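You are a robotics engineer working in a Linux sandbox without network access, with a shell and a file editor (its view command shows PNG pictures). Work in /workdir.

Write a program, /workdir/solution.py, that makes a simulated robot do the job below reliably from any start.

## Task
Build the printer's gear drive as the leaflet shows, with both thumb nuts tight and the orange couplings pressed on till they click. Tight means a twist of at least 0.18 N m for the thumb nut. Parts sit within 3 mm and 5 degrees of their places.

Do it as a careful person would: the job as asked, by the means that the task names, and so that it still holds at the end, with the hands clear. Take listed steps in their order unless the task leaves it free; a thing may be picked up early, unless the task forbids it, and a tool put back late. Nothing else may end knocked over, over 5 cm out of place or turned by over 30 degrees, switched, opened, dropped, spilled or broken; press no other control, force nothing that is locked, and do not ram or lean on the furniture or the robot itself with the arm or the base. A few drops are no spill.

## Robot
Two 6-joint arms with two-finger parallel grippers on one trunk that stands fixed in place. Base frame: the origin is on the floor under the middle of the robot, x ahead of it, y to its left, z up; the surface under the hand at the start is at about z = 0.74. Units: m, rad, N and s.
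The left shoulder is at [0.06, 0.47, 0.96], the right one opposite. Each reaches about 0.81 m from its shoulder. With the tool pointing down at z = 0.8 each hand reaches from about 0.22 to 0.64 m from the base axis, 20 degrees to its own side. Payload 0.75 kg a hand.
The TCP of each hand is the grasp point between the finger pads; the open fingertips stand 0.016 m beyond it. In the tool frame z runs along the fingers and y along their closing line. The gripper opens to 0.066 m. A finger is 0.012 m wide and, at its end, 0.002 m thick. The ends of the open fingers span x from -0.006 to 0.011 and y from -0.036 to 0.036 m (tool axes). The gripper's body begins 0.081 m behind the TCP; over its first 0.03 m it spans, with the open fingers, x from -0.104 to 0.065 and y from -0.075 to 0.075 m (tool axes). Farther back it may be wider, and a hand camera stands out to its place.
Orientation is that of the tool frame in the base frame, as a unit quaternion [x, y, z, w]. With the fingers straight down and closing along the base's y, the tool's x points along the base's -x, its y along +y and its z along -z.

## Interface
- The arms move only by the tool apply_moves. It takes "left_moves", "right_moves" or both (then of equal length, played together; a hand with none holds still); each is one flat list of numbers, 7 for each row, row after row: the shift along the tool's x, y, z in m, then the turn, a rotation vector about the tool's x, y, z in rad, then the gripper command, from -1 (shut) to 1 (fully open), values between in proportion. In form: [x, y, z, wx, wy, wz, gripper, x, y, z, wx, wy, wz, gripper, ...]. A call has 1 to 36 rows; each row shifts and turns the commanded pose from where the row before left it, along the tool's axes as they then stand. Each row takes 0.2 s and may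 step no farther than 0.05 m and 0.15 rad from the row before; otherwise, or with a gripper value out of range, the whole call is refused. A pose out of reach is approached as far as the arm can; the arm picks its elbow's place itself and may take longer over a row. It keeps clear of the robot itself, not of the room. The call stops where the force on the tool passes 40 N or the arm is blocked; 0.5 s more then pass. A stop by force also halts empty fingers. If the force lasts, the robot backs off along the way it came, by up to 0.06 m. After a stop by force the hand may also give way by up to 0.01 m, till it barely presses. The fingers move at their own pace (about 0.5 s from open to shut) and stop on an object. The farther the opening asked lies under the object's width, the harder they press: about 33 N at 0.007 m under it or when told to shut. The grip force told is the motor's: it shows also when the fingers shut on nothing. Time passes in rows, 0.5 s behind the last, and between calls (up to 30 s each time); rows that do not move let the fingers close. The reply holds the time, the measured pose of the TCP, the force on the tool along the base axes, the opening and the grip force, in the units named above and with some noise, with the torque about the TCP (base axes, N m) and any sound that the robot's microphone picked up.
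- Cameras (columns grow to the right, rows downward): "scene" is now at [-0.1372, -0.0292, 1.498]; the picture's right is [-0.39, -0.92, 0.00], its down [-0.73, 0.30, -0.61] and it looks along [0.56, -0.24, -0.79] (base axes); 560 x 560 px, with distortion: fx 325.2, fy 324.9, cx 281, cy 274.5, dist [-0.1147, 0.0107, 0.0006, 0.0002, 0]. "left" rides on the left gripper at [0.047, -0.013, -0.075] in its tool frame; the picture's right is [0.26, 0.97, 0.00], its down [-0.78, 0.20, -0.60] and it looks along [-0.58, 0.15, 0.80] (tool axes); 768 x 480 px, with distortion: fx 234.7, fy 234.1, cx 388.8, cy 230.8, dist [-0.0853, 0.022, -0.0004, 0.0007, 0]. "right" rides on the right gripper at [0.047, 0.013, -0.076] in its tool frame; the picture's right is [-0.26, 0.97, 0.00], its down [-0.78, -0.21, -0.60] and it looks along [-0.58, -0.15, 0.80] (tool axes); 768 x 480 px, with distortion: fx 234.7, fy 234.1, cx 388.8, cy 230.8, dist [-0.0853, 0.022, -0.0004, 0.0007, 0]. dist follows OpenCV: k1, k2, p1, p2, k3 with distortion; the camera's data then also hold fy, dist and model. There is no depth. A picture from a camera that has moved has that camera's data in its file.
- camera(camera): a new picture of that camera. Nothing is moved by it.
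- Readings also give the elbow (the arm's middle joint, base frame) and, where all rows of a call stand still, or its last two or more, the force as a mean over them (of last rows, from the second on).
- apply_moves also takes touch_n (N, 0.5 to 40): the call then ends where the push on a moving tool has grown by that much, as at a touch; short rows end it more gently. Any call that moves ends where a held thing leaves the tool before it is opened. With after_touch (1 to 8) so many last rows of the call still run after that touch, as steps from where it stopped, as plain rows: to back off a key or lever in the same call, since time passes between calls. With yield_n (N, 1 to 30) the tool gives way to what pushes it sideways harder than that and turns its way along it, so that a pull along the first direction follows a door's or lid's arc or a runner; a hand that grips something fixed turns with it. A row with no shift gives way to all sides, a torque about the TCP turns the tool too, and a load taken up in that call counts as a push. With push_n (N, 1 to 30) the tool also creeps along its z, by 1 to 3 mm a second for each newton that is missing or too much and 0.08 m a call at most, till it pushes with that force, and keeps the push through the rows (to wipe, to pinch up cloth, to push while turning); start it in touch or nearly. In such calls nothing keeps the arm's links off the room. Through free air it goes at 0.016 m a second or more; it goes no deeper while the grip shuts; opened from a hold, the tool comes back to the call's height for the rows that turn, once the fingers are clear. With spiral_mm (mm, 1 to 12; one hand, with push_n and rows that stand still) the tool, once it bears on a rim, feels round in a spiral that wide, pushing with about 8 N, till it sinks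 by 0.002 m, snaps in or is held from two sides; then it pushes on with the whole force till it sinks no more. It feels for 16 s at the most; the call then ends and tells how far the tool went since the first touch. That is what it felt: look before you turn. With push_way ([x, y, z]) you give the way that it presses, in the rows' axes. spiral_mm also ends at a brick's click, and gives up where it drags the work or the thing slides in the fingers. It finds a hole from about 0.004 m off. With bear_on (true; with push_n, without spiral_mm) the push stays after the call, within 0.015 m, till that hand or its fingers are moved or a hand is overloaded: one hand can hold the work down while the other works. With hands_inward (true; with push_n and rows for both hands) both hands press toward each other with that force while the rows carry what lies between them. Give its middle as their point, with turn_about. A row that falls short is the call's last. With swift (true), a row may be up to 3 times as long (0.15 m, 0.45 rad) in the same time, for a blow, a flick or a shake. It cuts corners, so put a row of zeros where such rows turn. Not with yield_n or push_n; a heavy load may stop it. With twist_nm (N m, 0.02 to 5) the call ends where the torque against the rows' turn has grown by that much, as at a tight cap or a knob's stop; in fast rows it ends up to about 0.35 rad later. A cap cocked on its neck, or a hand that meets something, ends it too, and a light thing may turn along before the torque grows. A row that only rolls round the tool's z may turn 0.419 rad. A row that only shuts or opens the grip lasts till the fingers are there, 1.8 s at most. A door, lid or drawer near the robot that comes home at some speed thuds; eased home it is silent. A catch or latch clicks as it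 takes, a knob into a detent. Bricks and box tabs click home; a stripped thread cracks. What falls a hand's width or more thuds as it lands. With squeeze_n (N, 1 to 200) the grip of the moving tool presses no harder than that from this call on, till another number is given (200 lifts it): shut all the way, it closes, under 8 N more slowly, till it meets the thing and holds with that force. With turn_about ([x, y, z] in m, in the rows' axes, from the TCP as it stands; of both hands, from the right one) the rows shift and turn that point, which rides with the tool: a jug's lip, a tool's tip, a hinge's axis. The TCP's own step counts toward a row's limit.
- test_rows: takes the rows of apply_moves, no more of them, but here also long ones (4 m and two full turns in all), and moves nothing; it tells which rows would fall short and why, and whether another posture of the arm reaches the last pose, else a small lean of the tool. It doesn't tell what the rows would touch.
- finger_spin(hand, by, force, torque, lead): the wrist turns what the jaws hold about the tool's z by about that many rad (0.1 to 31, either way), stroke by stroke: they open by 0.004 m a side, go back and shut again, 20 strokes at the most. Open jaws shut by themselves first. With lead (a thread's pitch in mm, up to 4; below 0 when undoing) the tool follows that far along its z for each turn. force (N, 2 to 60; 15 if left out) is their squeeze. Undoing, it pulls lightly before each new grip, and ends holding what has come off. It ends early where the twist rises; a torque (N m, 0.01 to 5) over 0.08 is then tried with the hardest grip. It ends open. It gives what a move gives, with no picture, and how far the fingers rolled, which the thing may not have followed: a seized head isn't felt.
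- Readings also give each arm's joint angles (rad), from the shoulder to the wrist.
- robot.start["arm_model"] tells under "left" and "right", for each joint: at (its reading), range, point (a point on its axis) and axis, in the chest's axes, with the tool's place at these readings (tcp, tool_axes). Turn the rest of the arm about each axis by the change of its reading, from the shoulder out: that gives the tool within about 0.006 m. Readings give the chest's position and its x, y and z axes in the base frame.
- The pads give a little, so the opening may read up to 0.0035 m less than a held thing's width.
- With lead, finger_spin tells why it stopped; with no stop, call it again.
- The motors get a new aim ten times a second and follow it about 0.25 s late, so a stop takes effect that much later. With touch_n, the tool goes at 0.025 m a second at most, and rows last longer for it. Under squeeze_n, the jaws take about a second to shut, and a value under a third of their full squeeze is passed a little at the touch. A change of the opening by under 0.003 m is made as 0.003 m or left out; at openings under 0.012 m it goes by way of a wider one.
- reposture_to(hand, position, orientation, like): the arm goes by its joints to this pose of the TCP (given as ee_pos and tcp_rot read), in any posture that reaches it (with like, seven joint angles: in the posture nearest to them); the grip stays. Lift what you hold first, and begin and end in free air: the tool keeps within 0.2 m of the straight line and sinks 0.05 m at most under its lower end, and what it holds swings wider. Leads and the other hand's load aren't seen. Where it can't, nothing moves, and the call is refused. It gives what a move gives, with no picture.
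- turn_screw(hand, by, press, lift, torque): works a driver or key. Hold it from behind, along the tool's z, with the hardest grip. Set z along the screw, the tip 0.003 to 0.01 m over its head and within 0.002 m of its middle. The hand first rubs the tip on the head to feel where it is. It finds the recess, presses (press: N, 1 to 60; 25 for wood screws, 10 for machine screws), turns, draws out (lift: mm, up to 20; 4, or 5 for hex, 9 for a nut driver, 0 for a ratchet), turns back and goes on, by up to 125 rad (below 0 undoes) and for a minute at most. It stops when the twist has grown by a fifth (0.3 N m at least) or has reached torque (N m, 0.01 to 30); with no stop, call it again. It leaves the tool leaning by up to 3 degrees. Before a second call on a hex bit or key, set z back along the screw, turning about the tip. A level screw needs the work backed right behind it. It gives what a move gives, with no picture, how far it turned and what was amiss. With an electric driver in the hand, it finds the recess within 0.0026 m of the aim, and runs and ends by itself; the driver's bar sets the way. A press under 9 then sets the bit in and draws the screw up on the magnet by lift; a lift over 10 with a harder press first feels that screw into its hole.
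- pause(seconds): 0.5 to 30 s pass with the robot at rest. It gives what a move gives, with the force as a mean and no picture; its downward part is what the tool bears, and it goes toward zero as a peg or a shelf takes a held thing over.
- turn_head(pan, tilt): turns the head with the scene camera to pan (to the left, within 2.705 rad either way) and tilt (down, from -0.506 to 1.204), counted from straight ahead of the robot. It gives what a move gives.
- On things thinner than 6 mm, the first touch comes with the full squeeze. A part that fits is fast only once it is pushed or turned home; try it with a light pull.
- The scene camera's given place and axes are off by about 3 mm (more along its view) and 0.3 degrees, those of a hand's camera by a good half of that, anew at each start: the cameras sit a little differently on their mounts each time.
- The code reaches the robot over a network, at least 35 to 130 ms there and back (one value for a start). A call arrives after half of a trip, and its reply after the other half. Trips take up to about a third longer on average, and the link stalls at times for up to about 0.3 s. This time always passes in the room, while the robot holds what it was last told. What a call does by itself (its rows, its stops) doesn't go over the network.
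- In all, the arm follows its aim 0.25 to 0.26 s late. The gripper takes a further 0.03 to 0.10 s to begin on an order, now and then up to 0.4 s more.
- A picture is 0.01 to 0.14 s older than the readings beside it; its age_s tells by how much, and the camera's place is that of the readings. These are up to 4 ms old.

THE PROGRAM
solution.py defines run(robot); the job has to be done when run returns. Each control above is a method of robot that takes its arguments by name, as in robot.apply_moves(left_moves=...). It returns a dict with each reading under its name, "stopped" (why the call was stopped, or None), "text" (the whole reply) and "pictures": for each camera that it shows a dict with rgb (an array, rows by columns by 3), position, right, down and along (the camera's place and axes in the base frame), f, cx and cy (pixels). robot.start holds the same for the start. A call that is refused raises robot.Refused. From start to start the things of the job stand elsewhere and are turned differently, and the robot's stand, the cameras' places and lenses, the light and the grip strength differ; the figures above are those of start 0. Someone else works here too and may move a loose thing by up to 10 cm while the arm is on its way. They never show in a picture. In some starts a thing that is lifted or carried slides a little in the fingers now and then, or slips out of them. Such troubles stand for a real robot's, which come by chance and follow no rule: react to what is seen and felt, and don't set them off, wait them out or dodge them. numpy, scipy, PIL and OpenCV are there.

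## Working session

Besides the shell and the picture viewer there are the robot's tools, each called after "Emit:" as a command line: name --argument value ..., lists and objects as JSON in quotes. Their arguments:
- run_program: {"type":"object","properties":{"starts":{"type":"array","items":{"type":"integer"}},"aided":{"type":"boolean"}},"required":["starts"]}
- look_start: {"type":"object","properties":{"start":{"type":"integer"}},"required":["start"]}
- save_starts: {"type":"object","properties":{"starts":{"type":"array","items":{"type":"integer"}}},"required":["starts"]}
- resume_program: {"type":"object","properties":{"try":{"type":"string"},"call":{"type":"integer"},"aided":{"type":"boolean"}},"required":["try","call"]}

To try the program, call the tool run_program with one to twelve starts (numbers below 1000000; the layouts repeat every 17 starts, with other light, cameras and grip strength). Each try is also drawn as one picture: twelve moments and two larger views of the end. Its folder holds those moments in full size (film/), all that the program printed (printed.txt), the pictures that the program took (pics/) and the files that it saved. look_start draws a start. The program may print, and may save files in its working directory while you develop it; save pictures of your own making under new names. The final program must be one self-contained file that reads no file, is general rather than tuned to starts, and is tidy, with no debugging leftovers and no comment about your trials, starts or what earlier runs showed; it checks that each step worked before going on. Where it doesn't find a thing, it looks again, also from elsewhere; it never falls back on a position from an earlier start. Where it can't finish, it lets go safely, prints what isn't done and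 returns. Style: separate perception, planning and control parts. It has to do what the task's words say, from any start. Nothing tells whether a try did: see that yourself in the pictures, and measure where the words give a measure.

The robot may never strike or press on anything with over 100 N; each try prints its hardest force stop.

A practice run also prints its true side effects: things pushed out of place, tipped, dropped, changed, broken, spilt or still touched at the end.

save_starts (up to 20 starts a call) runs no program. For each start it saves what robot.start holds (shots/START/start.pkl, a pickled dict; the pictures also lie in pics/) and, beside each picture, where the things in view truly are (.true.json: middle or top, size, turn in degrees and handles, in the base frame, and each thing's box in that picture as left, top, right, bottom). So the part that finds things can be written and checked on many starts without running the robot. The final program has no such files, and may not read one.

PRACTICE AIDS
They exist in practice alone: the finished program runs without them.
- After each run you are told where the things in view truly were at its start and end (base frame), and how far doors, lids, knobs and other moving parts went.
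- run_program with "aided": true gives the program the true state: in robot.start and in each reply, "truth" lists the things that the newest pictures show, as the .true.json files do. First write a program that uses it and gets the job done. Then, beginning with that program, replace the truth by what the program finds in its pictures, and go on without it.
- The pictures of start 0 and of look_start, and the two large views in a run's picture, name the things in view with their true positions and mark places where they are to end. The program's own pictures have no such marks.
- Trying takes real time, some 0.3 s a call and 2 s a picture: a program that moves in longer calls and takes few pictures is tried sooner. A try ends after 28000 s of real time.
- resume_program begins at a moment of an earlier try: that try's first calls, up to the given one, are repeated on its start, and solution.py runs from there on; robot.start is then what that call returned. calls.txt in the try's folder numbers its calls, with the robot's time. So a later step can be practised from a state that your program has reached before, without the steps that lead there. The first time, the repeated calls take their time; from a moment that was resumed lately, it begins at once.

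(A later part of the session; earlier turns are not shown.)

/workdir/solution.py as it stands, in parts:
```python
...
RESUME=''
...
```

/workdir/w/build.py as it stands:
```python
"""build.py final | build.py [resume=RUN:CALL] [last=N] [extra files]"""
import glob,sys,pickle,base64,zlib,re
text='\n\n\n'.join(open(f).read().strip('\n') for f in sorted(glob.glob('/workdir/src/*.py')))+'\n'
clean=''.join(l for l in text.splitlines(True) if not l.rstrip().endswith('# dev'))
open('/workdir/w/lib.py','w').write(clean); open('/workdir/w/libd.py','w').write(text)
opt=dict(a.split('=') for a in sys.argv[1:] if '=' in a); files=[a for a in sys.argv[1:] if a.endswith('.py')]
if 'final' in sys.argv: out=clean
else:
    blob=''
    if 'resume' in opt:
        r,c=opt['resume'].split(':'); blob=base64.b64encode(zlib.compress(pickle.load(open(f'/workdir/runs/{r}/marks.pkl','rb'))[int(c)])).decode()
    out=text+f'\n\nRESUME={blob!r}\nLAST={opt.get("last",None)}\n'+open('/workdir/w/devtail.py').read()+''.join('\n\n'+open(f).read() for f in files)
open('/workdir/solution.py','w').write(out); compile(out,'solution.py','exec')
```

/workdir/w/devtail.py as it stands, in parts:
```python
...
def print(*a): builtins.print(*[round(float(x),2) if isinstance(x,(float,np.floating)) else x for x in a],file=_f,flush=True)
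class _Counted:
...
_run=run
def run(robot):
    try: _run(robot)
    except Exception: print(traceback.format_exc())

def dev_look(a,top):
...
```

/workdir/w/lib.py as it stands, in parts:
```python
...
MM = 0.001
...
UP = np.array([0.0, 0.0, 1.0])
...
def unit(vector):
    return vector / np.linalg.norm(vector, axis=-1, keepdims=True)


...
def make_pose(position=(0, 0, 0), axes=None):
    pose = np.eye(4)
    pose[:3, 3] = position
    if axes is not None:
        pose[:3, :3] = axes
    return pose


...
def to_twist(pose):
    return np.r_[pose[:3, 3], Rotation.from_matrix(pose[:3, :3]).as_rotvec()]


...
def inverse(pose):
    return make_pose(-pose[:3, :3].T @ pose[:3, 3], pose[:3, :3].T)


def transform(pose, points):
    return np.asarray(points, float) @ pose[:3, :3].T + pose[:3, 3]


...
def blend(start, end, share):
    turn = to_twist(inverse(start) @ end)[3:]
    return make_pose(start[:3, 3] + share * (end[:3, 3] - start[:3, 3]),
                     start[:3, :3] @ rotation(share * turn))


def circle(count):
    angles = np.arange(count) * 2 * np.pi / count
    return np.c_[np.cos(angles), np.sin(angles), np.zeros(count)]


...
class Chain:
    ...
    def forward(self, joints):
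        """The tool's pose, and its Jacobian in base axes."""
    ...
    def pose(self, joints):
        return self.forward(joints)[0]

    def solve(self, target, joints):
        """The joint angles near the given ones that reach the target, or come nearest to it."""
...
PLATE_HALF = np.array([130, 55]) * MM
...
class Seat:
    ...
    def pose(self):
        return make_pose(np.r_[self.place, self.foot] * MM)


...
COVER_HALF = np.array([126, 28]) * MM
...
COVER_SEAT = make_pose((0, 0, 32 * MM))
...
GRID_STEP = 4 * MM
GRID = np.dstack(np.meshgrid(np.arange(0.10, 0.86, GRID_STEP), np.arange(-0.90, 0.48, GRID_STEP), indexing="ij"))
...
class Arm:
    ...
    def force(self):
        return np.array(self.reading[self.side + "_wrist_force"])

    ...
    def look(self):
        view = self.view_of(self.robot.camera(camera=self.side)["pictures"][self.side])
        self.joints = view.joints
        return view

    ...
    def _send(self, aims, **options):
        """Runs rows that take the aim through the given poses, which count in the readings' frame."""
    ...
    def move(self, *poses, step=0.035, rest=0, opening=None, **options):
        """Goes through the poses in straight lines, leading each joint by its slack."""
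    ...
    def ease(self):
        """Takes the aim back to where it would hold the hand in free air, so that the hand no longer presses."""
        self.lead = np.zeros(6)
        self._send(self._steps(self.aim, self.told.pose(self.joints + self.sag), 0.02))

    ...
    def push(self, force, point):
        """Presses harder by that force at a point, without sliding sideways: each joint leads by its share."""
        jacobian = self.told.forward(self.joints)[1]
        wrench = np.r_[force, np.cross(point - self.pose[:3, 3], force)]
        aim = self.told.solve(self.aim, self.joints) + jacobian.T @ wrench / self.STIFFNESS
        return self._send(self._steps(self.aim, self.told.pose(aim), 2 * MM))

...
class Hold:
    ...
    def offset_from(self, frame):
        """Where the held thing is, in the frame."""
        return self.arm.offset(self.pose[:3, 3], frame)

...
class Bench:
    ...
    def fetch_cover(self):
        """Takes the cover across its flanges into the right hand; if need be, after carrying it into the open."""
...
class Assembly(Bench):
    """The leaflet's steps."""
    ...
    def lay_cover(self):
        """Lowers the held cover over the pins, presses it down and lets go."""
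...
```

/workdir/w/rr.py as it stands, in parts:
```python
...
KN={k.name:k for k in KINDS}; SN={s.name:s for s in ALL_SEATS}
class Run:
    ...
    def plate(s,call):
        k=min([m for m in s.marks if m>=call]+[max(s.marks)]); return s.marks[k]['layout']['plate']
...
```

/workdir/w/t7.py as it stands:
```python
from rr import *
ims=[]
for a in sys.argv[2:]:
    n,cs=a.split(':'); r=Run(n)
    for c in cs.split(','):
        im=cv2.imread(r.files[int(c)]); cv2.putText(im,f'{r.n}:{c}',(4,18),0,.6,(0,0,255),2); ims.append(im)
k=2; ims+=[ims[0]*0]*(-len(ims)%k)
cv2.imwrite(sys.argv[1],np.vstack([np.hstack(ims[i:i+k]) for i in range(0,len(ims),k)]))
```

```bash
cd /workdir/w; sed -n 195,206p ../runs/023_start300/out.txt | cut -c1-200; sed -n 250,262p ../runs/023_start309/out.txt | cut -c1-200; python3 t7.py a.png 023_start300:287 023_start309:369
```

```text
MARK 277
white gear 339.7
 pick left white gear [318.91 104.25] -54.65 0.0 51.4 256.2
   # 280
   locate 1 59 86 24 24 0.98 0.35 [-0.59  0.5 ] [ 0.1  -0.14] [0.03 0.13 0.1 ]
   at [ 0.25  0.28  0.98 -0.56  3.68  5.42] [-0.3  0.   4.3]
   shut 11.4
   # 287
   bare 518 517 103
white gear: there is no free spot for the white gear
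TROUBLE 342.8
   put [320.21 101.75] [ 0.63 -0.4   0.02] [-8.2  9.6  4.4] 11.4
   # 357
   plate 212 214 [-0.1  -0.   -0.31 -0.04 -0.98 -0.66]
MARK 357
outer yellow gear 418.1
 pick left yellow gear [296.13 141.32] -53.3 0.0 35.74 336.2
   # 360
   locate 1 21 62 24 24 1.0 0.56 [-0.02 -1.11] [ 0.3  -0.57] [ 0.08 -0.54 -0.39]
   at [ 0.06  0.31 -0.35  2.39 -8.01 -7.52] [-4.4  5.2 -3.3]
   shut 11.4
   # 369
   bare 226 224 19
outer yellow gear: there is no free spot for the yellow gear
TROUBLE 421.8
```

View /workdir/w/a.png

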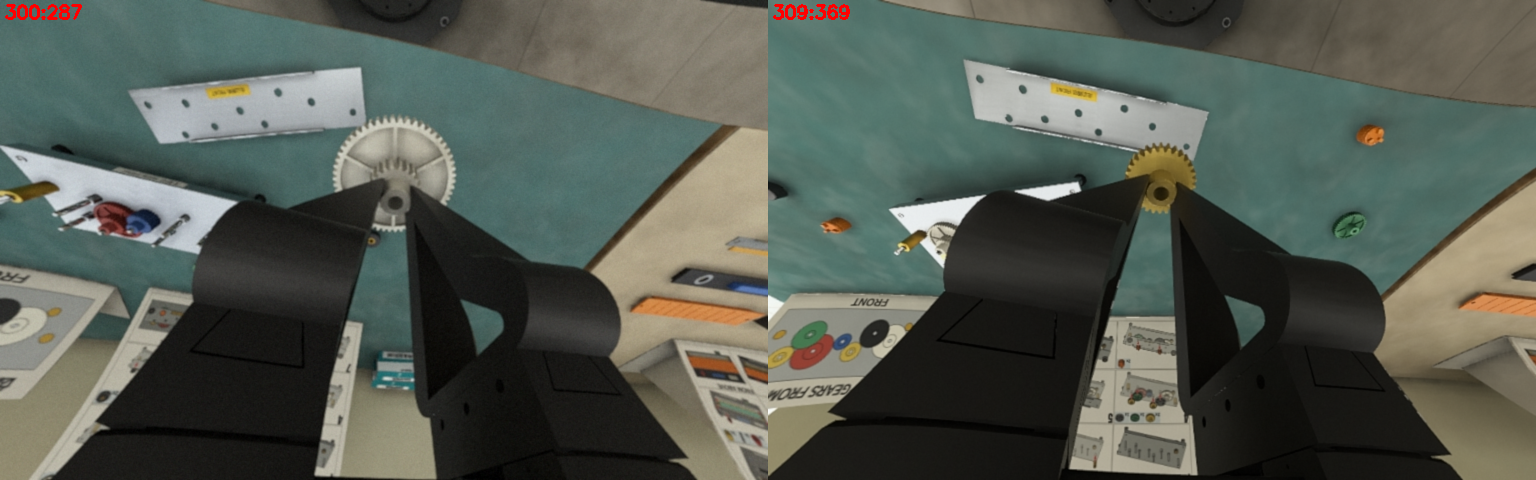

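```bash
cd /workdir/w; cat > fm.py <<'E'
from rr import *
ims=[]
for n in sys.argv[1:]:
    n,*k=n.split(':'); r=Run(n); ms=sorted(r.marks); m=r.marks[int(k[0]) if k else ms[1]]['layout']; f=m['foreign'].astype(float)
    im=np.dstack([np.clip(128+f*2000,0,255)]*3).astype(np.uint8); im[f<0]=(0,0,200)
    im=cv2.resize(im,None,fx=2,fy=2,interpolation=cv2.INTER_NEAREST)
    px=lambda p:tuple(int(v) for v in ((np.asarray(p)[:2]-GRID[0,0])/GRID_STEP*2)[::-1])
    for nm,p in m['parts']: cv2.circle(im,px(p),int(KN[nm].radius/GRID_STEP*2),(0,160,0),1)
    for pose,half in((m['plate'],PLATE_HALF),(m['cover'],COVER_HALF)):
        if pose is not None: cv2.polylines(im,[np.array([px(p) for p in transform(pose,[(half[0]*a,half[1]*b,0) for a,b in((1,1),(1,-1),(-1,-1),(-1,1))])])],True,(255,0,0))
    for x in(.2,.25,.3): cv2.line(im,px((x,-.9)),px((x,.48)),(0,255,255))
    im=np.ascontiguousarray(im[::-1,::-1]); cv2.putText(im,n,(4,18),0,.6,(0,0,0),2); ims.append(im)
ims+=[ims[0]*0]*(len(ims)%2)
cv2.imwrite('a.png',np.vstack([np.hstack(ims[i:i+2]) for i in range(0,len(ims),2)]))
E
python3 fm.py 023_start300 023_start309 023_start306:682 023_start302 023_start308 023_start303
```

```text
(no output)
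```

View /workdir/w/a.png

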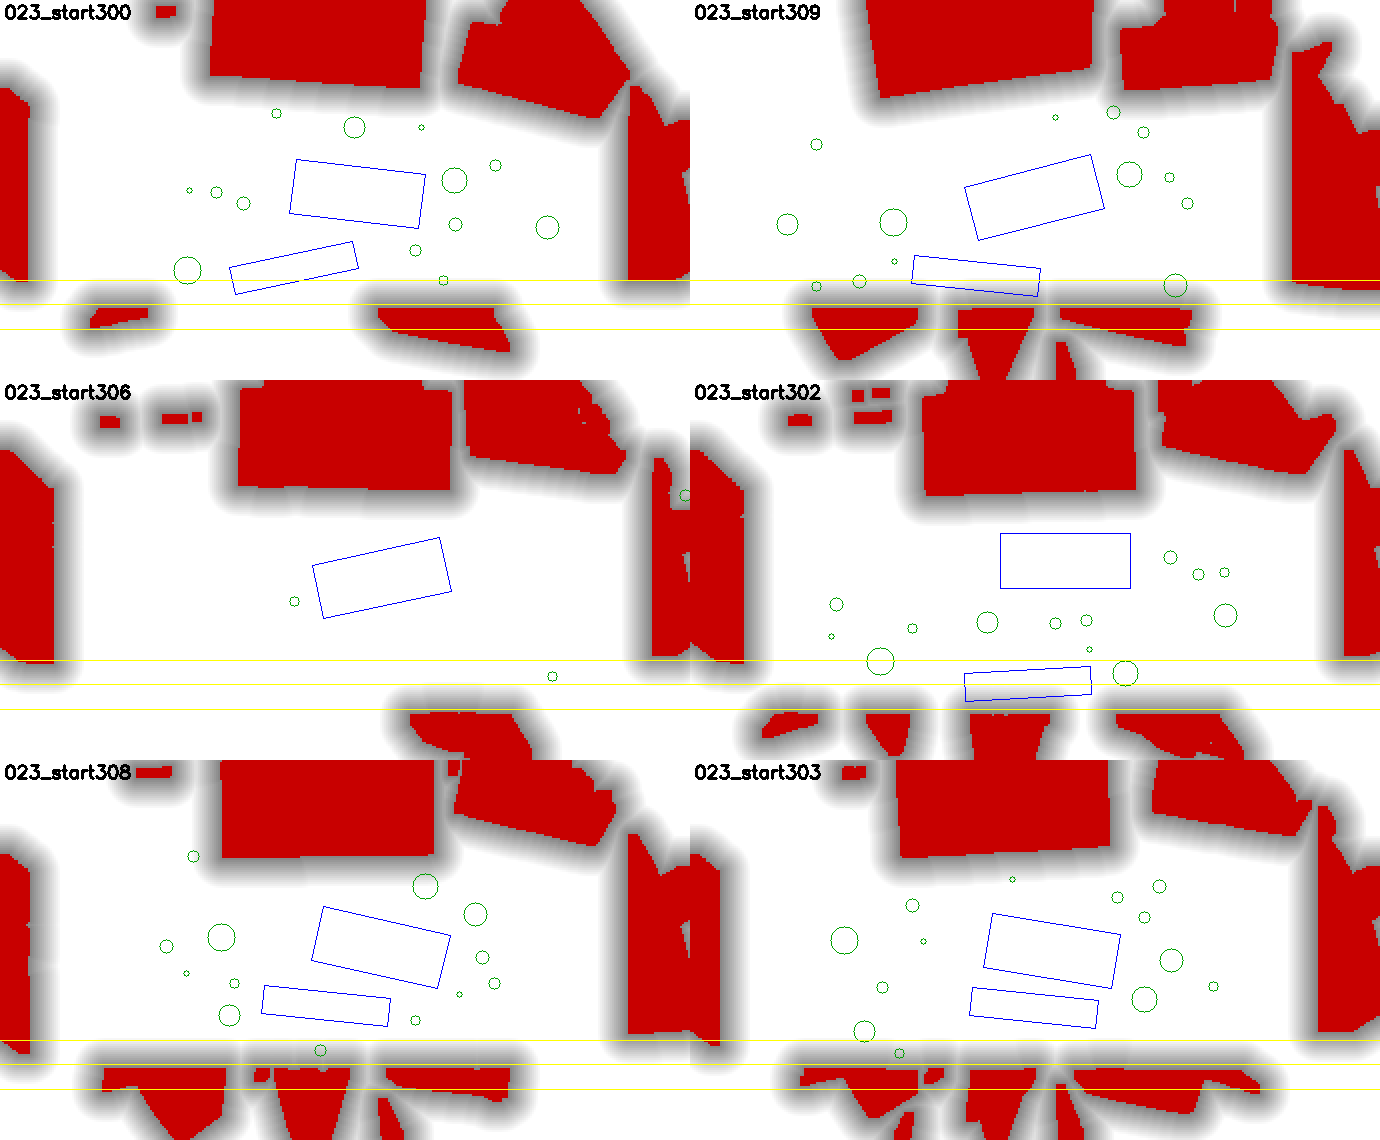

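```bash
cd /workdir/runs; sed -n 170,180p 023_start303/out.txt | cut -c1-180; echo ...; awk '/^cover [0-9]/{f=1} f' 023_start303/out.txt | head -215 | grep -v '   #\|  lo \|regrip\|locate\|devnut' | cut -c1-150
```

```text
white gear 290.9
 pick left white gear [499.2  170.48] -34.13 0.0 63.15 79.1
   # 246
   locate 1 49 84 24 24 0.99 0.33 [-0.85 -0.96] [-0.21 -0.27] [0.09 0.17 0.12]
   at [-2.01  0.28 -0.62  6.23  6.45 -2.53] [-9.7  6.9  2.3]
   shut 11.2
   # 257
   bare 518 304 0
white gear: the left arm stopped in row 1 (left hand): the held thing left the tool; the commanded pose is now the measured one
TROUBLE 293.9
   # 266
...
cover 577.5
 take cover right [ 364. -208.] CoverGrip(turn=0, edge=0, lean=0.0) 577.5
   cover 169 169 [  1.09   0.11   0.    -0.    -0.01 -27.17]
   cover 154 155 [ 0.07 -0.23  0.   -0.   -0.01 -1.64]
   at [ 0.99  1.23  1.5   3.52 -2.77  0.49] [-5.7 -4.8  4.1]
   shut 55.8
   cover 151 155 [-0.26 -0.15  0.5   0.17 -0.8   2.43]
   cover 124 155 [-0.12  0.15  0.38  1.7  -0.91  0.33]
   plate 45 46 [ 0.34  0.17  0.13  0.03 -0.18 -0.32]
   cover 134 155 [ 0.07 -0.21 -0.46  0.5  -3.23  1.7 ]
   devplate 48 52 [ 0.04 -0.09  0.01  0.02 -0.03 -0.37]
   over [-2.03 -0.78 19.38 -1.05 -1.42  6.46]
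   over [-0.82  0.1  16.08 -2.3  -3.99 -6.33]
   over [-0.58  1.08 15.27  1.77 -1.14  3.15]
   over [ 0.2   0.55 15.56 -1.49  3.57 -3.22]
   lower 6.0 [-0.44  0.25  7.96  5.23  3.39  2.45] [1.1 0.4 2.6]
   lower 0.0 [-0.29 -0.31  2.23  1.59  2.01  1.71] [-3.9 -1.   4.8]
   pushed [-0.24 -0.05  2.08 -2.75  8.31  1.14] [-1.6 -1.8 14.1]
   plate 216 228 [-0.13 -0.63 -0.31  2.26 -0.24 -0.57]
   cover 134 155 [ 0.75 -0.72  2.84  1.02 -2.5  -0.98]
MARK 514
thumb nut at the pinion's end 619.8
 pick right thumb nut [ 584.4  -375.33] 10.16 0.0 17.52 619.8
   at [-0.06 -0.4  -2.29  4.21 -1.71 -5.88] [-17.1  -4.5   3.4]
   shut 24.5
   held [ 1.83 -0.65 21.89] 32 32 [ 1.28 -0.17 21.83] 24 24 [ 1.32 -0.11 21.83]
   hold 24 24 [-0.02 -0.02  0.  ] 24.5
   plate 211 244 [-0.26  0.92 -0.08 -3.14 -3.56  2.07]
   feel [-0.93  1.25 -0.31] [11.2  9.2 12.8]
   engage [-0.18  0.32 -3.2 ] [ 8.1  5.9 12.4]
   stroke 5.54 [-0.32  0.52  5.32] [-21.3 -16.4   9.1] 0.07 24.5 False
   stroke 4.68 [-0.36  0.01  4.88] [-2.  -2.7  1.7] 0.07 24.8 False
   stroke 3.83 [-0.14 -0.55  4.21] [9.6 6.9 5. ] 0.02 24.8 False
   stroke 2.97 [-0.68 -0.57  3.55] [11.2  8.2  5.2] -0.02 24.1 False
   stroke 2.11 [-0.56 -0.6   2.47] [3.2 1.6 4.3] -0.02 24.5 False
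   nip -0.78 0.1 24.8 [0.2 0.1 1.1]
   nip -0.76 0.2 24.8 [-6.1 -6.5 -2.8]
   nip -0.73 0.19 24.8 [11.8  8.5  2. ]
   nip -0.69 0.19 24.8 [ 0.1 -1.4 -1.3]
   nip -0.66 0.24 24.8 [3.2 1.3 1.1]
   nip -0.62 0.14 24.8 [-1.4 -1.4  2.5]
   nip -0.53 0.08 24.8 [10.4  7.4  2.6]
   nip -0.51 0.19 24.8 [12.7  8.7  1.9]
   nip -0.48 0.22 24.5 [3.7 2.5 1.6]
   nip -0.43 0.15 24.5 [-12.7 -10.7   1.4]
   nip -0.35 0.08 24.1 [-9.  -7.1 -1.4]
   nip -0.33 0.25 24.1 [4.3 2.6 0.5]
   nip -0.29 0.2 24.1 [-1.  -1.1  3.1]
   nip -0.26 0.31 24.1 [-12.1 -10.   -0.1]
   nip -0.23 0.2 24.1 [-4.1 -4.8  6.4]
   nip -0.19 0.27 24.1 [-10.8 -11.3   6. ]
   nip -0.16 0.25 24.1 [-8.7 -8.5 10.7]
   nip -0.13 0.29 24.1 [-1.6 -2.7  9.7]
   nip -0.09 0.25 24.1 [-9.9 -8.  10.5]
   nip -0.06 0.26 24.1 [-5.7 -6.2 10.3]
   nip -0.02 0.3 24.1 [-10.3  -9.6  10.3]
   nip 0.01 0.27 24.1 [-10.5  -8.8  10.8]
   nip 0.05 0.28 24.1 [-0.7 -1.2 11.6]
   nip 0.08 0.31 24.1 [ 8.8  5.7 14.8]
   nip 0.14 0.0 24.1 [-6.3 -4.8 -1.7]
   nip 0.15 0.31 24.1 [-1.4 -1.3 -0.9]
   nip 0.18 0.36 24.1 [0.8 0.4 3.9]
   nip 0.21 0.38 24.1 [-11.4  -9.    4.9]
   nip 0.24 0.32 24.1 [10.8  8.6 14.3]
   nip 0.28 0.36 24.1 [13.4  8.1 14.6]
   nip 0.32 0.35 24.1 [-0.1 -1.9 11.2]
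   nip 0.34 0.34 24.1 [-7.9 -6.8 11.7]
   nip 0.38 0.37 24.1 [-8.8 -7.7  9.2]
   nip 0.41 0.39 24.1 [-9.9 -8.6 10.5]
   nip 0.45 0.39 24.1 [-9.5 -8.3 11. ]
   stroke 1.58 [ 0.54 -3.64  1.34] [-9.5 -8.3 11. ] 0.39 24.1 True
   plate 255 288 [ 0.2  -1.37  0.03 -5.46 -2.31  9.92]
MARK 630
thumb nut at the other end 763.5
 pick left thumb nut [405.36  94.65] -47.16 0.0 72.77 512.9
   at [-0.09 -0.19  0.93  3.07 -3.7  -5.54] [-9.7 11.6  2.9]
   shut 24.5
   bare 181 181 0
   put [351.51   8.71] [ 1.08 -0.36  0.17] [-4.2  7.   4.7] 24.5
 pick right thumb nut [348.92  10.44] 58.61 0.0 37.0 767.9
   at [ 0.5   1.1   0.59  7.68 -1.27  1.32] [-1.2 -2.5 -6. ]
   shut 24.1
   held [ 1.61  0.65 19.8 ] 32 32 [ 0.18 -0.12 19.88] 24 24 [ 0.28 -0.2  19.88]
   hold 24 24 [ 0.13  0.1  -0.  ] 24.1
   plate 92 92 [-0.11 -0.07 -0.01  0.17 -0.01 -1.68]
   feel [-0.41  1.08  0.07] [-4.1 -0.8 20. ]
   engage [ 0.08  1.17 -2.93] [-1.6 -0.8 17.3]
   stroke 5.75 [0.19 1.14 5.45] [-4.6 -2.7 18.6] -0.05 24.1 False
   stroke 4.89 [ 0.65 -4.66  4.82] [-3.3 -1.7  4.4] 0.14 24.8 False
   stroke 4.04 [-2.44  1.1   4.35] [ 3.6  0.8 -0.2] 0.0 24.1 False
   stroke 3.18 [-0.55 -1.23  3.28] [-3.3 -1.7 -0.1] -0.04 24.1 False
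   stroke 2.32 [-0.7  -2.1   2.59] [-2.7 -1.9 -1.1] -0.03 24.1 False
   nip -1.16 0.05 24.8 [ 2.7 -0.1  0.9]
   nip -1.13 0.11 24.8 [ 0.6 -0.2  0.3]
   nip -1.09 0.08 24.8 [ 0.4 -0.9  0. ]
   nip -1.06 0.09 24.8 [ 1.4 -0.1  0.4]
   nip -0.62 0.0 24.1 [1.3 1.3 0.1]
   nip -0.6 0.21 24.1 [-4.3 -2.2  0.5]
   nip -0.57 0.28 24.1 [-0.6 -1.3  5.7]
   nip -0.54 0.28 24.1 [3.8 0.2 9.1]
   nip -0.5 0.35 24.1 [ 1.3  0.2 10.8]
   nip -0.46 0.26 24.1 [-4.5 -3.1  7.4]
   nip -0.43 0.25 24.1 [ 3.3 -0.3 14. ]
   nip -0.4 0.3 24.1 [ 2.1 -0.3 12.7]
   nip -0.36 0.34 24.1 [ 1.6 -1.2 11.1]
   nip -0.33 0.36 24.1 [ 1.7 -0.1 11.5]
   nip -0.3 0.32 24.1 [ 2.7 -1.4 12.7]
   nip -0.26 0.33 24.1 [ 2.5 -1.3 13.2]
   nip -0.23 0.33 24.1 [ 1.5 -0.6 12.7]
   nip -0.19 0.4 24.1 [ 2.  -1.  10.4]
   nip -0.1 0.03 24.1 [-4.  -1.7 -0.6]
   nip -0.09 0.24 24.1 [-4.2 -1.   0. ]
   nip -0.07 0.37 24.1 [-0.6 -0.9  2.1]
   nip -0.03 0.45 24.1 [ 1.  -0.9  8. ]
   nip 0.01 0.33 24.1 [-3.  -2.6  5.9]
   nip 0.04 0.33 24.1 [-0.2 -2.1 13.7]
   nip 0.08 0.42 24.1 [-1.  -2.  13.4]
   nip 0.11 0.39 24.1 [ 1.5  0.2 12.8]
   stroke 1.84 [  3.94 -10.83   0.91] [ 1.5  0.2 12.8] 0.39 24.1 True
   plate 22 176 [  5.95  12.75   0.38   3.37  -0.76 -90.13]
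thumb nut at the other end: the plate is not where it was
TROUBLE 931.9
```

```bash
cd /workdir/runs; for d in 022_start2{00,07,13,15,16} 023_start3{01,02,03,04,05,06,07,08,10,11}; do echo $d $(grep -A4 '   pushed' $d/out.txt | grep 'pushed\|   cover' | cut -c1-60) $(grep '   stroke.*True' $d/out.txt | awk '{print $2}'); done; ls 023_start303 023_start303/film; grep -n 'down\|mesh' 023_start303/out.txt | cut -c1-100 | tail -32
```

```text
022_start200 pushed [ 0.31 -0.58 2.15 -8.1 -3.52 -0.36] [ 5.5 4.3 1 cover 149 159 [-0.3 -0.2 0.3 4.09 2.58 0.54] -0.12 0.17
022_start207 pushed [ 0. -0.46 2.83 -3. -0.93 -0.84] [ 2.4 0.9 1 cover 140 151 [-0.17 0.14 0.66 5.39 1.76 2.17] -0.28 -0.08
022_start213 pushed [-0.16 -0.62 -0.05 -5.08 -2.6 0.05] [-6.1 -6.5 1 cover 141 159 [-0.31 0.38 0.68 -2.95 3.85 1.03] 0.47 -0.26
022_start215 pushed [ 1.04 0.47 2.86 -1.75 -1.14 -0.4 ] [-11.5 -8.3 cover 141 157 [ 0.7 -0.11 0.86 0.25 -0.09 -0.4 ] 0.01 -0.77
022_start216 pushed [-0.3 0.42 1.82 1.86 3.38 -0.34] [-6.8 -3.5 1 cover 143 149 [-1.04 0.63 2.02 2.04 3.98 0.4 ] -0.07 0.3
023_start301 pushed [-0.17 0.04 1.44 2.75 -5.85 -1.51] [ 3.8 2. 1 cover 143 163 [-0.78 0.63 1.37 1.16 -6.83 1.41] 0.93 0.76
023_start302 pushed [ 0.54 -0.57 2.1 -1.88 -0.11 -1.39] [-9.1 -3.9 1 cover 157 169 [-0.62 -0.07 1.12 -6.24 -0.86 0.55] 1.95 -0.02
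023_start303 pushed [-0.24 -0.05 2.08 -2.75 8.31 1.14] [-1.6 -1.8 1 cover 134 155 [ 0.75 -0.72 2.84 1.02 -2.5 -0.98] 1.58 1.84 1.98
023_start304 pushed [ 0.53 -0.05 -0.29 -0.75 -3.93 0.49] [-11.1 -6.6 cover 141 160 [-0.33 -0.4 0.47 3.03 4.19 -0.85] -0.52 -0.28
023_start305 pushed [ 0.2 1.18 -0.07 6.09 -1.18 0.9 ] [10.2 7. 1 cover 154 169 [ 1.02 0.29 0.49 -1.94 1.67 1.84] 1.29 0.24
023_start306 pushed [ 1.11 -0.73 0.24 -1.71 -3.43 -7.91] [-4.6 -3.6 1 cover 151 163 [ 0.01 -0.05 0.78 -1.47 4.59 -3.47] -0.19
023_start307 pushed [-0.19 0.71 0.11 6.98 -3.62 1.9 ] [ 3.3 1.7 1 cover 150 164 [-0.52 0.48 0.27 -0.85 0.66 1. ] -0.71 0.14
023_start308 pushed [ 0.32 -0.09 1.75 -6.14 -1.69 -0.07] [-3.5 -1. 1 cover 155 169 [ 0.61 0.6 1.24 -1.82 5.53 -2.13] -0.2
023_start310 pushed [ 0.04 0.47 1.39 8.42 -11.57 -0.03] [ 0.5 cover 144 161 [-0.69 0.34 0.49 2.19 1.87 -0.61] 0.23 -0.2
023_start311 pushed [-0.26 0.18 0.32 5.73 6.34 -0.75] [-5.3 -1.9 1 cover 152 169 [-0.13 -0.51 0.46 -5.97 -0.54 -1.15] 0.04 -0.2
023_start303:
calls.txt
film
film.png
marks.pkl
out.txt
pics
printed.txt
solution.py

023_start303/film:
00_0s.png
01_55s.png
02_96s.png
03_157s.png
04_241s.png
05_332s.png
06_509s.png
07_667s.png
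08_821s.png
09_1015s.png
10_1187s.png
11_1432s.png
78:   down -40.5 [  0.03   0.36 -39.34] [7.2 4.2 4.7]
109:   down -14.5 [ -0.22   0.34 -14.53] [4.7 1.4 4.8]
110:   down -21.0 [  0.09  -0.28 -20.09] [ 0.  -0.9  3.8]
111:   down -27.5 [ -0.03  -0.33 -28.7 ] [3.3 1.1 5.4]
112:   down -34.0 [  0.13  -0.1  -33.52] [0.8 0.9 4.6]
113:   down -40.5 [  0.19  -0.1  -40.52] [0.9 0.7 4.4]
136:   down -14.0 [  0.48   0.54 -12.  ] [ 2.6 -0.1  4.9]
137:   down -20.0 [  0.28   0.92 -19.11] [3.9 0.1 6.6]
138:   down -26.0 [  0.03   1.08 -24.98] [6.1 0.  7.1]
139:   down -32.0 [ -0.23   0.91 -31.73] [ 4.4 -0.7  5.9]
163:   down -14.0 [  0.     0.73 -14.49] [5.8 1.6 4.5]
164:   down -20.0 [ -0.41   0.66 -18.26] [5.2 0.6 4.8]
165:   down -26.0 [ -0.01   0.91 -24.78] [6.2 1.9 5.1]
166:   down -32.0 [ -0.27   0.91 -32.56] [5.7 1.4 5.9]
212:   down -14.0 [  0.16   0.16 -13.32] [1.6 1.5 3.6]
213:   down -20.0 [  0.23   0.43 -19.39] [4.1 3.5 5.1]
214:   down -26.0 [  0.31   0.34 -26.17] [5.  2.7 3.9]
215:   down -32.0 [ -0.15   0.24 -30.93] [3.7 3.3 3.7]
239:   down -13.0 [ -0.81   1.28 -11.44] [ 0.3 -0.5  4.6]
240:   down -18.0 [ -0.93   1.1  -17.82] [10.2  4.5  4.8]
241:   down -23.0 [  0.33  -0.15 -24.79] [ 0.  -0.9  4.1]
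272:   down -13.0 [  0.05   0.81 -13.53] [5.9 2.2 5.1]
273:   down -18.0 [ -0.09   0.76 -17.01] [2.6 0.4 5. ]
274:   down -23.0 [  0.25   0.57 -21.78] [ 3.7 -1.2  5.2]
306:   down -13.75 [ -0.35   0.47 -13.18] [4.6 1.2 4.7]
307:   down -19.5 [  0.13   0.34 -19.15] [ 2.3 -0.1  4.2]
308:   down -25.25 [  0.11   0.33 -25.95] [4.5 0.6 4.3]
309:   down -31.0 [ -0.01   0.28 -30.17] [-0.5 -3.5  3.8]
332:   down -13.75 [ -0.03   0.88 -12.61] [ 0.2 -1.2  4.8]
333:   down -19.5 [ -0.4    0.82 -19.32] [5.  3.1 4.7]
334:   down -25.25 [ -0.24   0.55 -24.85] [5.7 3.7 5.5]
335:   down -31.0 [ -0.36   0.9  -31.81] [-0.5 -1.1  4.3]
```

```bash
cd /workdir/w; sed -n 335,360p ../runs/023_start303/out.txt | grep '#' | tr '\n' ' '; grep -n '#' ../runs/023_start303/out.txt | awk '{print $3}' | tr '\n' ' '; python3 - <<'E'
from rr import *
r=Run('023_start303'); cs=sorted(r.files)
def cr(c,x0,x1,y0,y1,z):
    im=cv2.imread(r.files[c])[y0:y1,x0:x1]; im=cv2.resize(im,None,fx=z,fy=z,interpolation=cv2.INTER_CUBIC); cv2.putText(im,str(c),(4,18),0,.6,(0,0,255),2); return im
a=[c for c in cs if c<=514]; print(a[-9:])
ims=[cr(c,130,640,0,300,1.5) for c in (a[-7],a[-2],a[-1],630)]
cv2.imwrite('a.png',np.vstack([np.hstack(ims[:2]),np.hstack(ims[2:])]))
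E
```

```text
   # 484    # 486    # 488    # 497    # 500    # 502 3 5 7 9 11 13 15 17 19 21 23 25 28 30 32 34 36 38 41 46 49 61 78 80 91 103 109 113 129 131 142 154 163 167 184 186 195 199 215 217 222 226 243 246 257 266 268 270 273 275 277 279 281 283 285 287 289 298 302 317 319 328 332 348 351 361 374 383 387 402 405 413 426 435 439 456 458 464 468 484 486 488 497 500 502 514 516 525 529 553 559 564 569 574 630 633 641 654 663 667 692 699 705 712 718 761 767 769 771 774 776 778 780 782 784 786 788 790 807 809 818 822 865 867 869 872 874 876 878 880 882 884 886 888 890 895 899 931 952 954 956 959 961 963 965 967 969 971 973 975 998 1000 1002 1005 1007 1009 1011 1013 1015 1017 1019 1021 1043 1045 1047 1050 1052 1054 1056 1058 1060 1062 1064 1066 1088 1090 1092 1095 1097 1099 1101 1103 1105 1107 1109 1111 [464, 468, 484, 486, 488, 497, 500, 502, 514]
```

View /workdir/w/a.png

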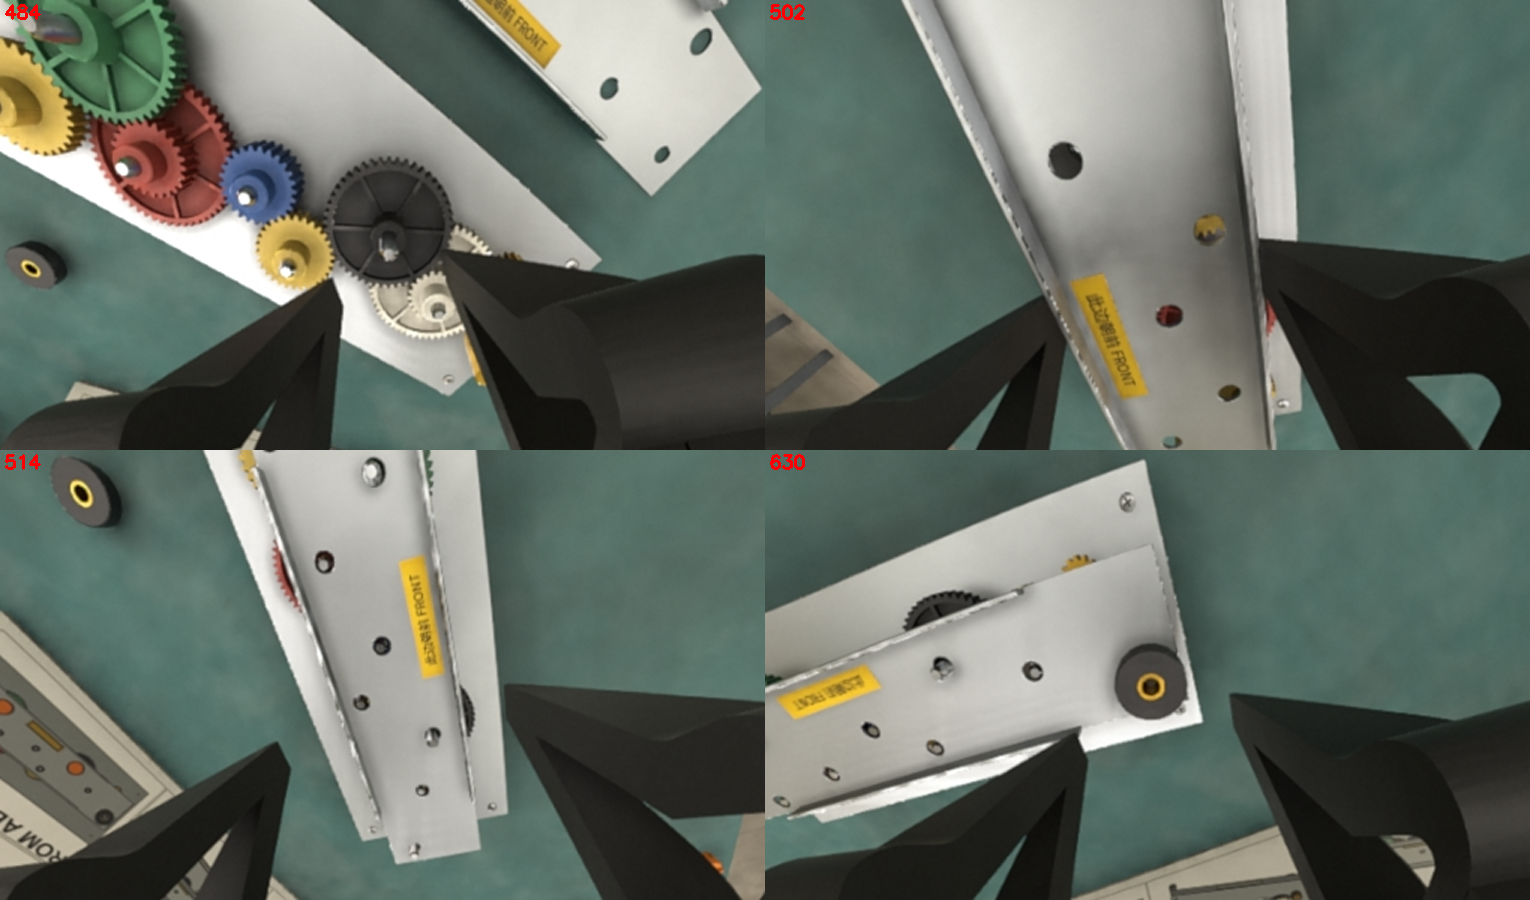

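```bash
cd /workdir; cat > w/x_cover.py <<'E'
def _rub(arm,point,forces,rows=1):
    jac=arm.told.forward(arm.joints)[1]; base=arm.told.solve(arm.aim,arm.joints); aims=[]
    for f in forces:
        w=np.r_[f[:3],np.cross(point-arm.pose[:3,3],f[:3])+UP*f[3]]
        goal=arm.told.pose(base+jac.T@w/arm.STIFFNESS); start=(aims or [arm.aim])[-1]
        aims+=[blend(start,goal,(k+1)/rows) for k in range(rows)]
    arm._send(aims)
def _exp(self):
    self.fetch_cover()
    hold,arm=self.hold,self.hold.arm
    def stop(p): raise StopIteration
    self.let_go=stop
    try: self.lay_cover()
    except StopIteration: pass
    seat=self.layout.plate@COVER_SEAT; P=seat[:3,3]; X,Y=seat[:3,0],seat[:3,1]
    def st(t): print(t,to_twist(inverse(seat)@arm.pose@hold.pose)/MM,arm.force,arm.opening/MM)
    st('begin'); z0=hold.offset_from(seat)[2]
    for k in range(10):
        a=k*2.4; d=np.cos(a)*X+np.sin(a)*Y
        if k:
            arm.move(seat@make_pose((0,0,z0+4*MM))@inverse(hold.pose)); arm.move(seat@make_pose((0,0,z0+4*MM))@inverse(hold.pose)); st('up')
            arm.push(2.5*d,P); st('side')
            for _ in range(4):
                arm.push(-3*UP,P)
                if arm.force[2]>9: break
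            st('down'); arm.ease(); st('eased')
        for _ in range(4):
            arm.push(-3*UP,P)
            if arm.force[2]>8: break
        st('load')
        F=(4,6)[k%2]
        for e in (Y,X,unit(X+Y),unit(X-Y)):
            _rub(arm,P,[np.r_[F*e,0],np.r_[0*e,0],np.r_[-F*e,0],np.r_[0*e,0]],2); st('  rub%d'%F)
        _rub(arm,P,[np.r_[0*e,.4],np.r_[0*e,0],np.r_[0*e,-.4],np.r_[0*e,0]],2); st('  twist')
        arm.push(-4*UP,P); st('pushed'); arm.ease(); st('eased'); arm.look(); print('TRUTH',[t for t in (LASTTRUTH[0] or []) if 'cover' in str(t.get('name')) or 'plate' in str(t.get('name'))])
    raise SystemError('end')
Assembly.put_on_cover=_exp
LASTTRUTH=[None]
_og=_Counted.__getattr__
def _ga(self,name):
    f=_og(self,name)
    def call(**k):
        r=f(**k)
        if r.get('truth'): LASTTRUTH[0]=r['truth']
        return r
    return call
_Counted.__getattr__=_ga
E
python3 w/build.py resume=023_start303:484 w/x_cover.py; ls shots | head -3; python3 -c "
import json,glob
print(open(glob.glob('/workdir/shots/*/pics/*scene.true.json')[0]).read()[:600])"
```

```text
0
1
10
{"time_s": 0.0, "things": [{"name": "drive plate", "centre": [0.523, -0.155, 0.778], "size": [0.26, 0.11, 0.076], "yaw": 99.0, "tilt": 0, "foot_top_z": [0.74, 0.816], "box": [253, 216, 338, 260]}, {"name": "white double gear", "centre": [0.414, 0.072, 0.753], "size": [0.055, 0.055, 0.027], "yaw": 63.0, "tilt": 0, "foot_top_z": [0.74, 0.767], "box": [220, 266, 239, 282]}, {"name": "black drum gear", "centre": [0.291, -0.49, 0.749], "size": [0.047, 0.047, 0.018], "yaw": -45.0, "tilt": 0, "foot_top_z": [0.74, 0.758], "box": [405, 278, 421, 292]}, {"name": "yellow idler gear", "centre": [0.296, 0.
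```

Emit:
resume_program --try "023_start303" --call 484 --aided true

```text
start 303: the program ran to its end; ended at 578 s after 0 calls; force stops 0; side effects: none; picture: runs/024_start303/film.png
truly, at the start (base frame, m): drive plate middle [0.502, -0.209, 0.778], turned -95.0 degrees; white double gear middle [0.498, 0.17, 0.753], turned 35.0 degrees; black drum gear middle [0.461, -0.483, 0.749], turned -109.0 degrees; yellow idler gear middle [0.567, 0.035, 0.749], turned -171.0 degrees; tall blue gear middle [0.546, -0.43, 0.753], turned 108.0 degrees; red double gear middle [0.473, -0.394, 0.753], turned 145.0 degrees; green fuser gear middle [0.316, 0.133, 0.749], turned -174.0 degrees; yellow idler gear middle [0.607, -0.46, 0.749], turned -158.0 degrees; gear cover middle [0.364, -0.209, 0.745], turned 83.0 degrees; brass spacer middle [0.496, 0.013, 0.755], turned -36.0 degrees; brass spacer middle [0.62, -0.167, 0.755], turned -83.0 degrees; thumb nut middle [0.405, 0.094, 0.747], turned -38.0 degrees; drive coupling middle [0.273, 0.059, 0.749], turned -70.0 degrees; thumb nut middle [0.584, -0.376, 0.747], turned 21.0 degrees; drive coupling middle [0.409, -0.569, 0.749], turned -55.0 degrees
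truly, at the end (base frame, m): drive plate middle [0.475, -0.247, 0.778], turned -99.0 degrees; white double gear middle [0.487, -0.178, 0.789], turned -18.0 degrees; black drum gear middle [0.469, -0.209, 0.794], turned -67.0 degrees; yellow idler gear middle [0.482, -0.337, 0.794], turned 123.0 degrees; tall blue gear middle [0.475, -0.258, 0.789], turned 159.0 degrees; red double gear middle [0.482, -0.296, 0.789], turned 141.0 degrees; green fuser gear middle [0.453, -0.314, 0.794], turned 135.0 degrees; yellow idler gear middle [0.495, -0.238, 0.794], turned -121.0 degrees; gear cover middle [0.364, -0.209, 0.745], turned 83.0 degrees; brass spacer middle [0.507, -0.138, 0.789], turned -25.0 degrees; brass spacer middle [0.444, -0.357, 0.789], turned -131.0 degrees; thumb nut middle [0.405, 0.094, 0.747], turned -38.0 degrees; drive coupling middle [0.273, 0.059, 0.749], turned -70.0 degrees; thumb nut middle [0.584, -0.376, 0.747], turned 21.0 degrees; drive coupling middle [0.409, -0.569, 0.749], turned -55.0 degrees; leaflet middle [0.767, -0.149, 0.873], turned -87.0 degrees
```

```bash
cd /workdir; cat runs/024_start303/out.txt | tail; cat runs/024_start303/printed.txt | tail
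```

```text
    super().__init__(robot)
    ~~~~~~~~~~~~~~~~^^^^^^^
  File "solution.py", line 1615, in __init__
    self.arms = {side: Arm(robot, side) for side in ("right", "left")}
                       ~~~^^^^^^^^^^^^^
  File "solution.py", line 1391, in __init__
    mount = inverse(self.told.pose(self.joints)) @ View(start["pictures"][side]).read_pose
                                                        ~~~~~~~~~~~~~~~~~^^^^^^
KeyError: 'left'
```

```bash
cd /workdir; python3 - <<'E'
s=open('w/devtail.py').read()
s=s.replace("""def run(robot):
    try:""","""def run(robot):
    if RESUME:
        p=robot.start['pictures']; q=p.get('right') or p.get('left'); p.setdefault('left',q); p.setdefault('right',q)
    try:""")
open('w/devtail.py','w').write(s)
E
python3 w/build.py resume=023_start303:484 w/x_cover.py
```

```text
(no output)
```

Emit:
resume_program --try "023_start303" --call 484 --aided true

```text
start 303: the program ran to its end; ended at 865 s after 212 calls; force stops 0; side effects: gt cover is still touched; picture: runs/025_start303/film.png
truly, at the start (base frame, m): drive plate middle [0.502, -0.209, 0.778], turned -95.0 degrees; white double gear middle [0.498, 0.17, 0.753], turned 35.0 degrees; black drum gear middle [0.461, -0.483, 0.749], turned -109.0 degrees; yellow idler gear middle [0.567, 0.035, 0.749], turned -171.0 degrees; tall blue gear middle [0.546, -0.43, 0.753], turned 108.0 degrees; red double gear middle [0.473, -0.394, 0.753], turned 145.0 degrees; green fuser gear middle [0.316, 0.133, 0.749], turned -174.0 degrees; yellow idler gear middle [0.607, -0.46, 0.749], turned -158.0 degrees; gear cover middle [0.364, -0.209, 0.745], turned 83.0 degrees; brass spacer middle [0.496, 0.013, 0.755], turned -36.0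 degrees; brass spacer middle [0.62, -0.167, 0.755], turned -83.0 degrees; thumb nut middle [0.405, 0.094, 0.747], turned -38.0 degrees; drive coupling middle [0.273, 0.059, 0.749], turned -70.0 degrees; thumb nut middle [0.584, -0.376, 0.747], turned 21.0 degrees; drive coupling middle [0.409, -0.569, 0.749], turned -55.0 degrees
truly, at the end (base frame, m): drive plate middle [0.46, -0.235, 0.778], turned -102.0 degrees; white double gear middle [0.474, -0.166, 0.789], turned -20.0 degrees; black drum gear middle [0.455, -0.196, 0.794], turned -70.0 degrees; yellow idler gear middle [0.463, -0.325, 0.794], turned 121.0 degrees; tall blue gear middle [0.459, -0.245, 0.789], turned 157.0 degrees; red double gear middle [0.465, -0.284, 0.789], turned 139.0 degrees; green fuser gear middle [0.435, -0.3, 0.794], turned 133.0 degrees; yellow idler gear middle [0.479, -0.226, 0.794], turned -123.0 degrees; gear cover middle [0.457, -0.222, 0.821], turned -101.0 degrees; thumb nut middle [0.405, 0.094, 0.747], turned -38.0 degrees; drive coupling middle [0.273, 0.059, 0.749], turned -70.0 degrees; thumb nut middle [0.584, -0.376, 0.747], turned 21.0 degrees; drive coupling middle [0.409, -0.569, 0.749], turned -55.0 degrees; leaflet middle [0.767, -0.149, 0.873], turned -87.0 degrees
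```

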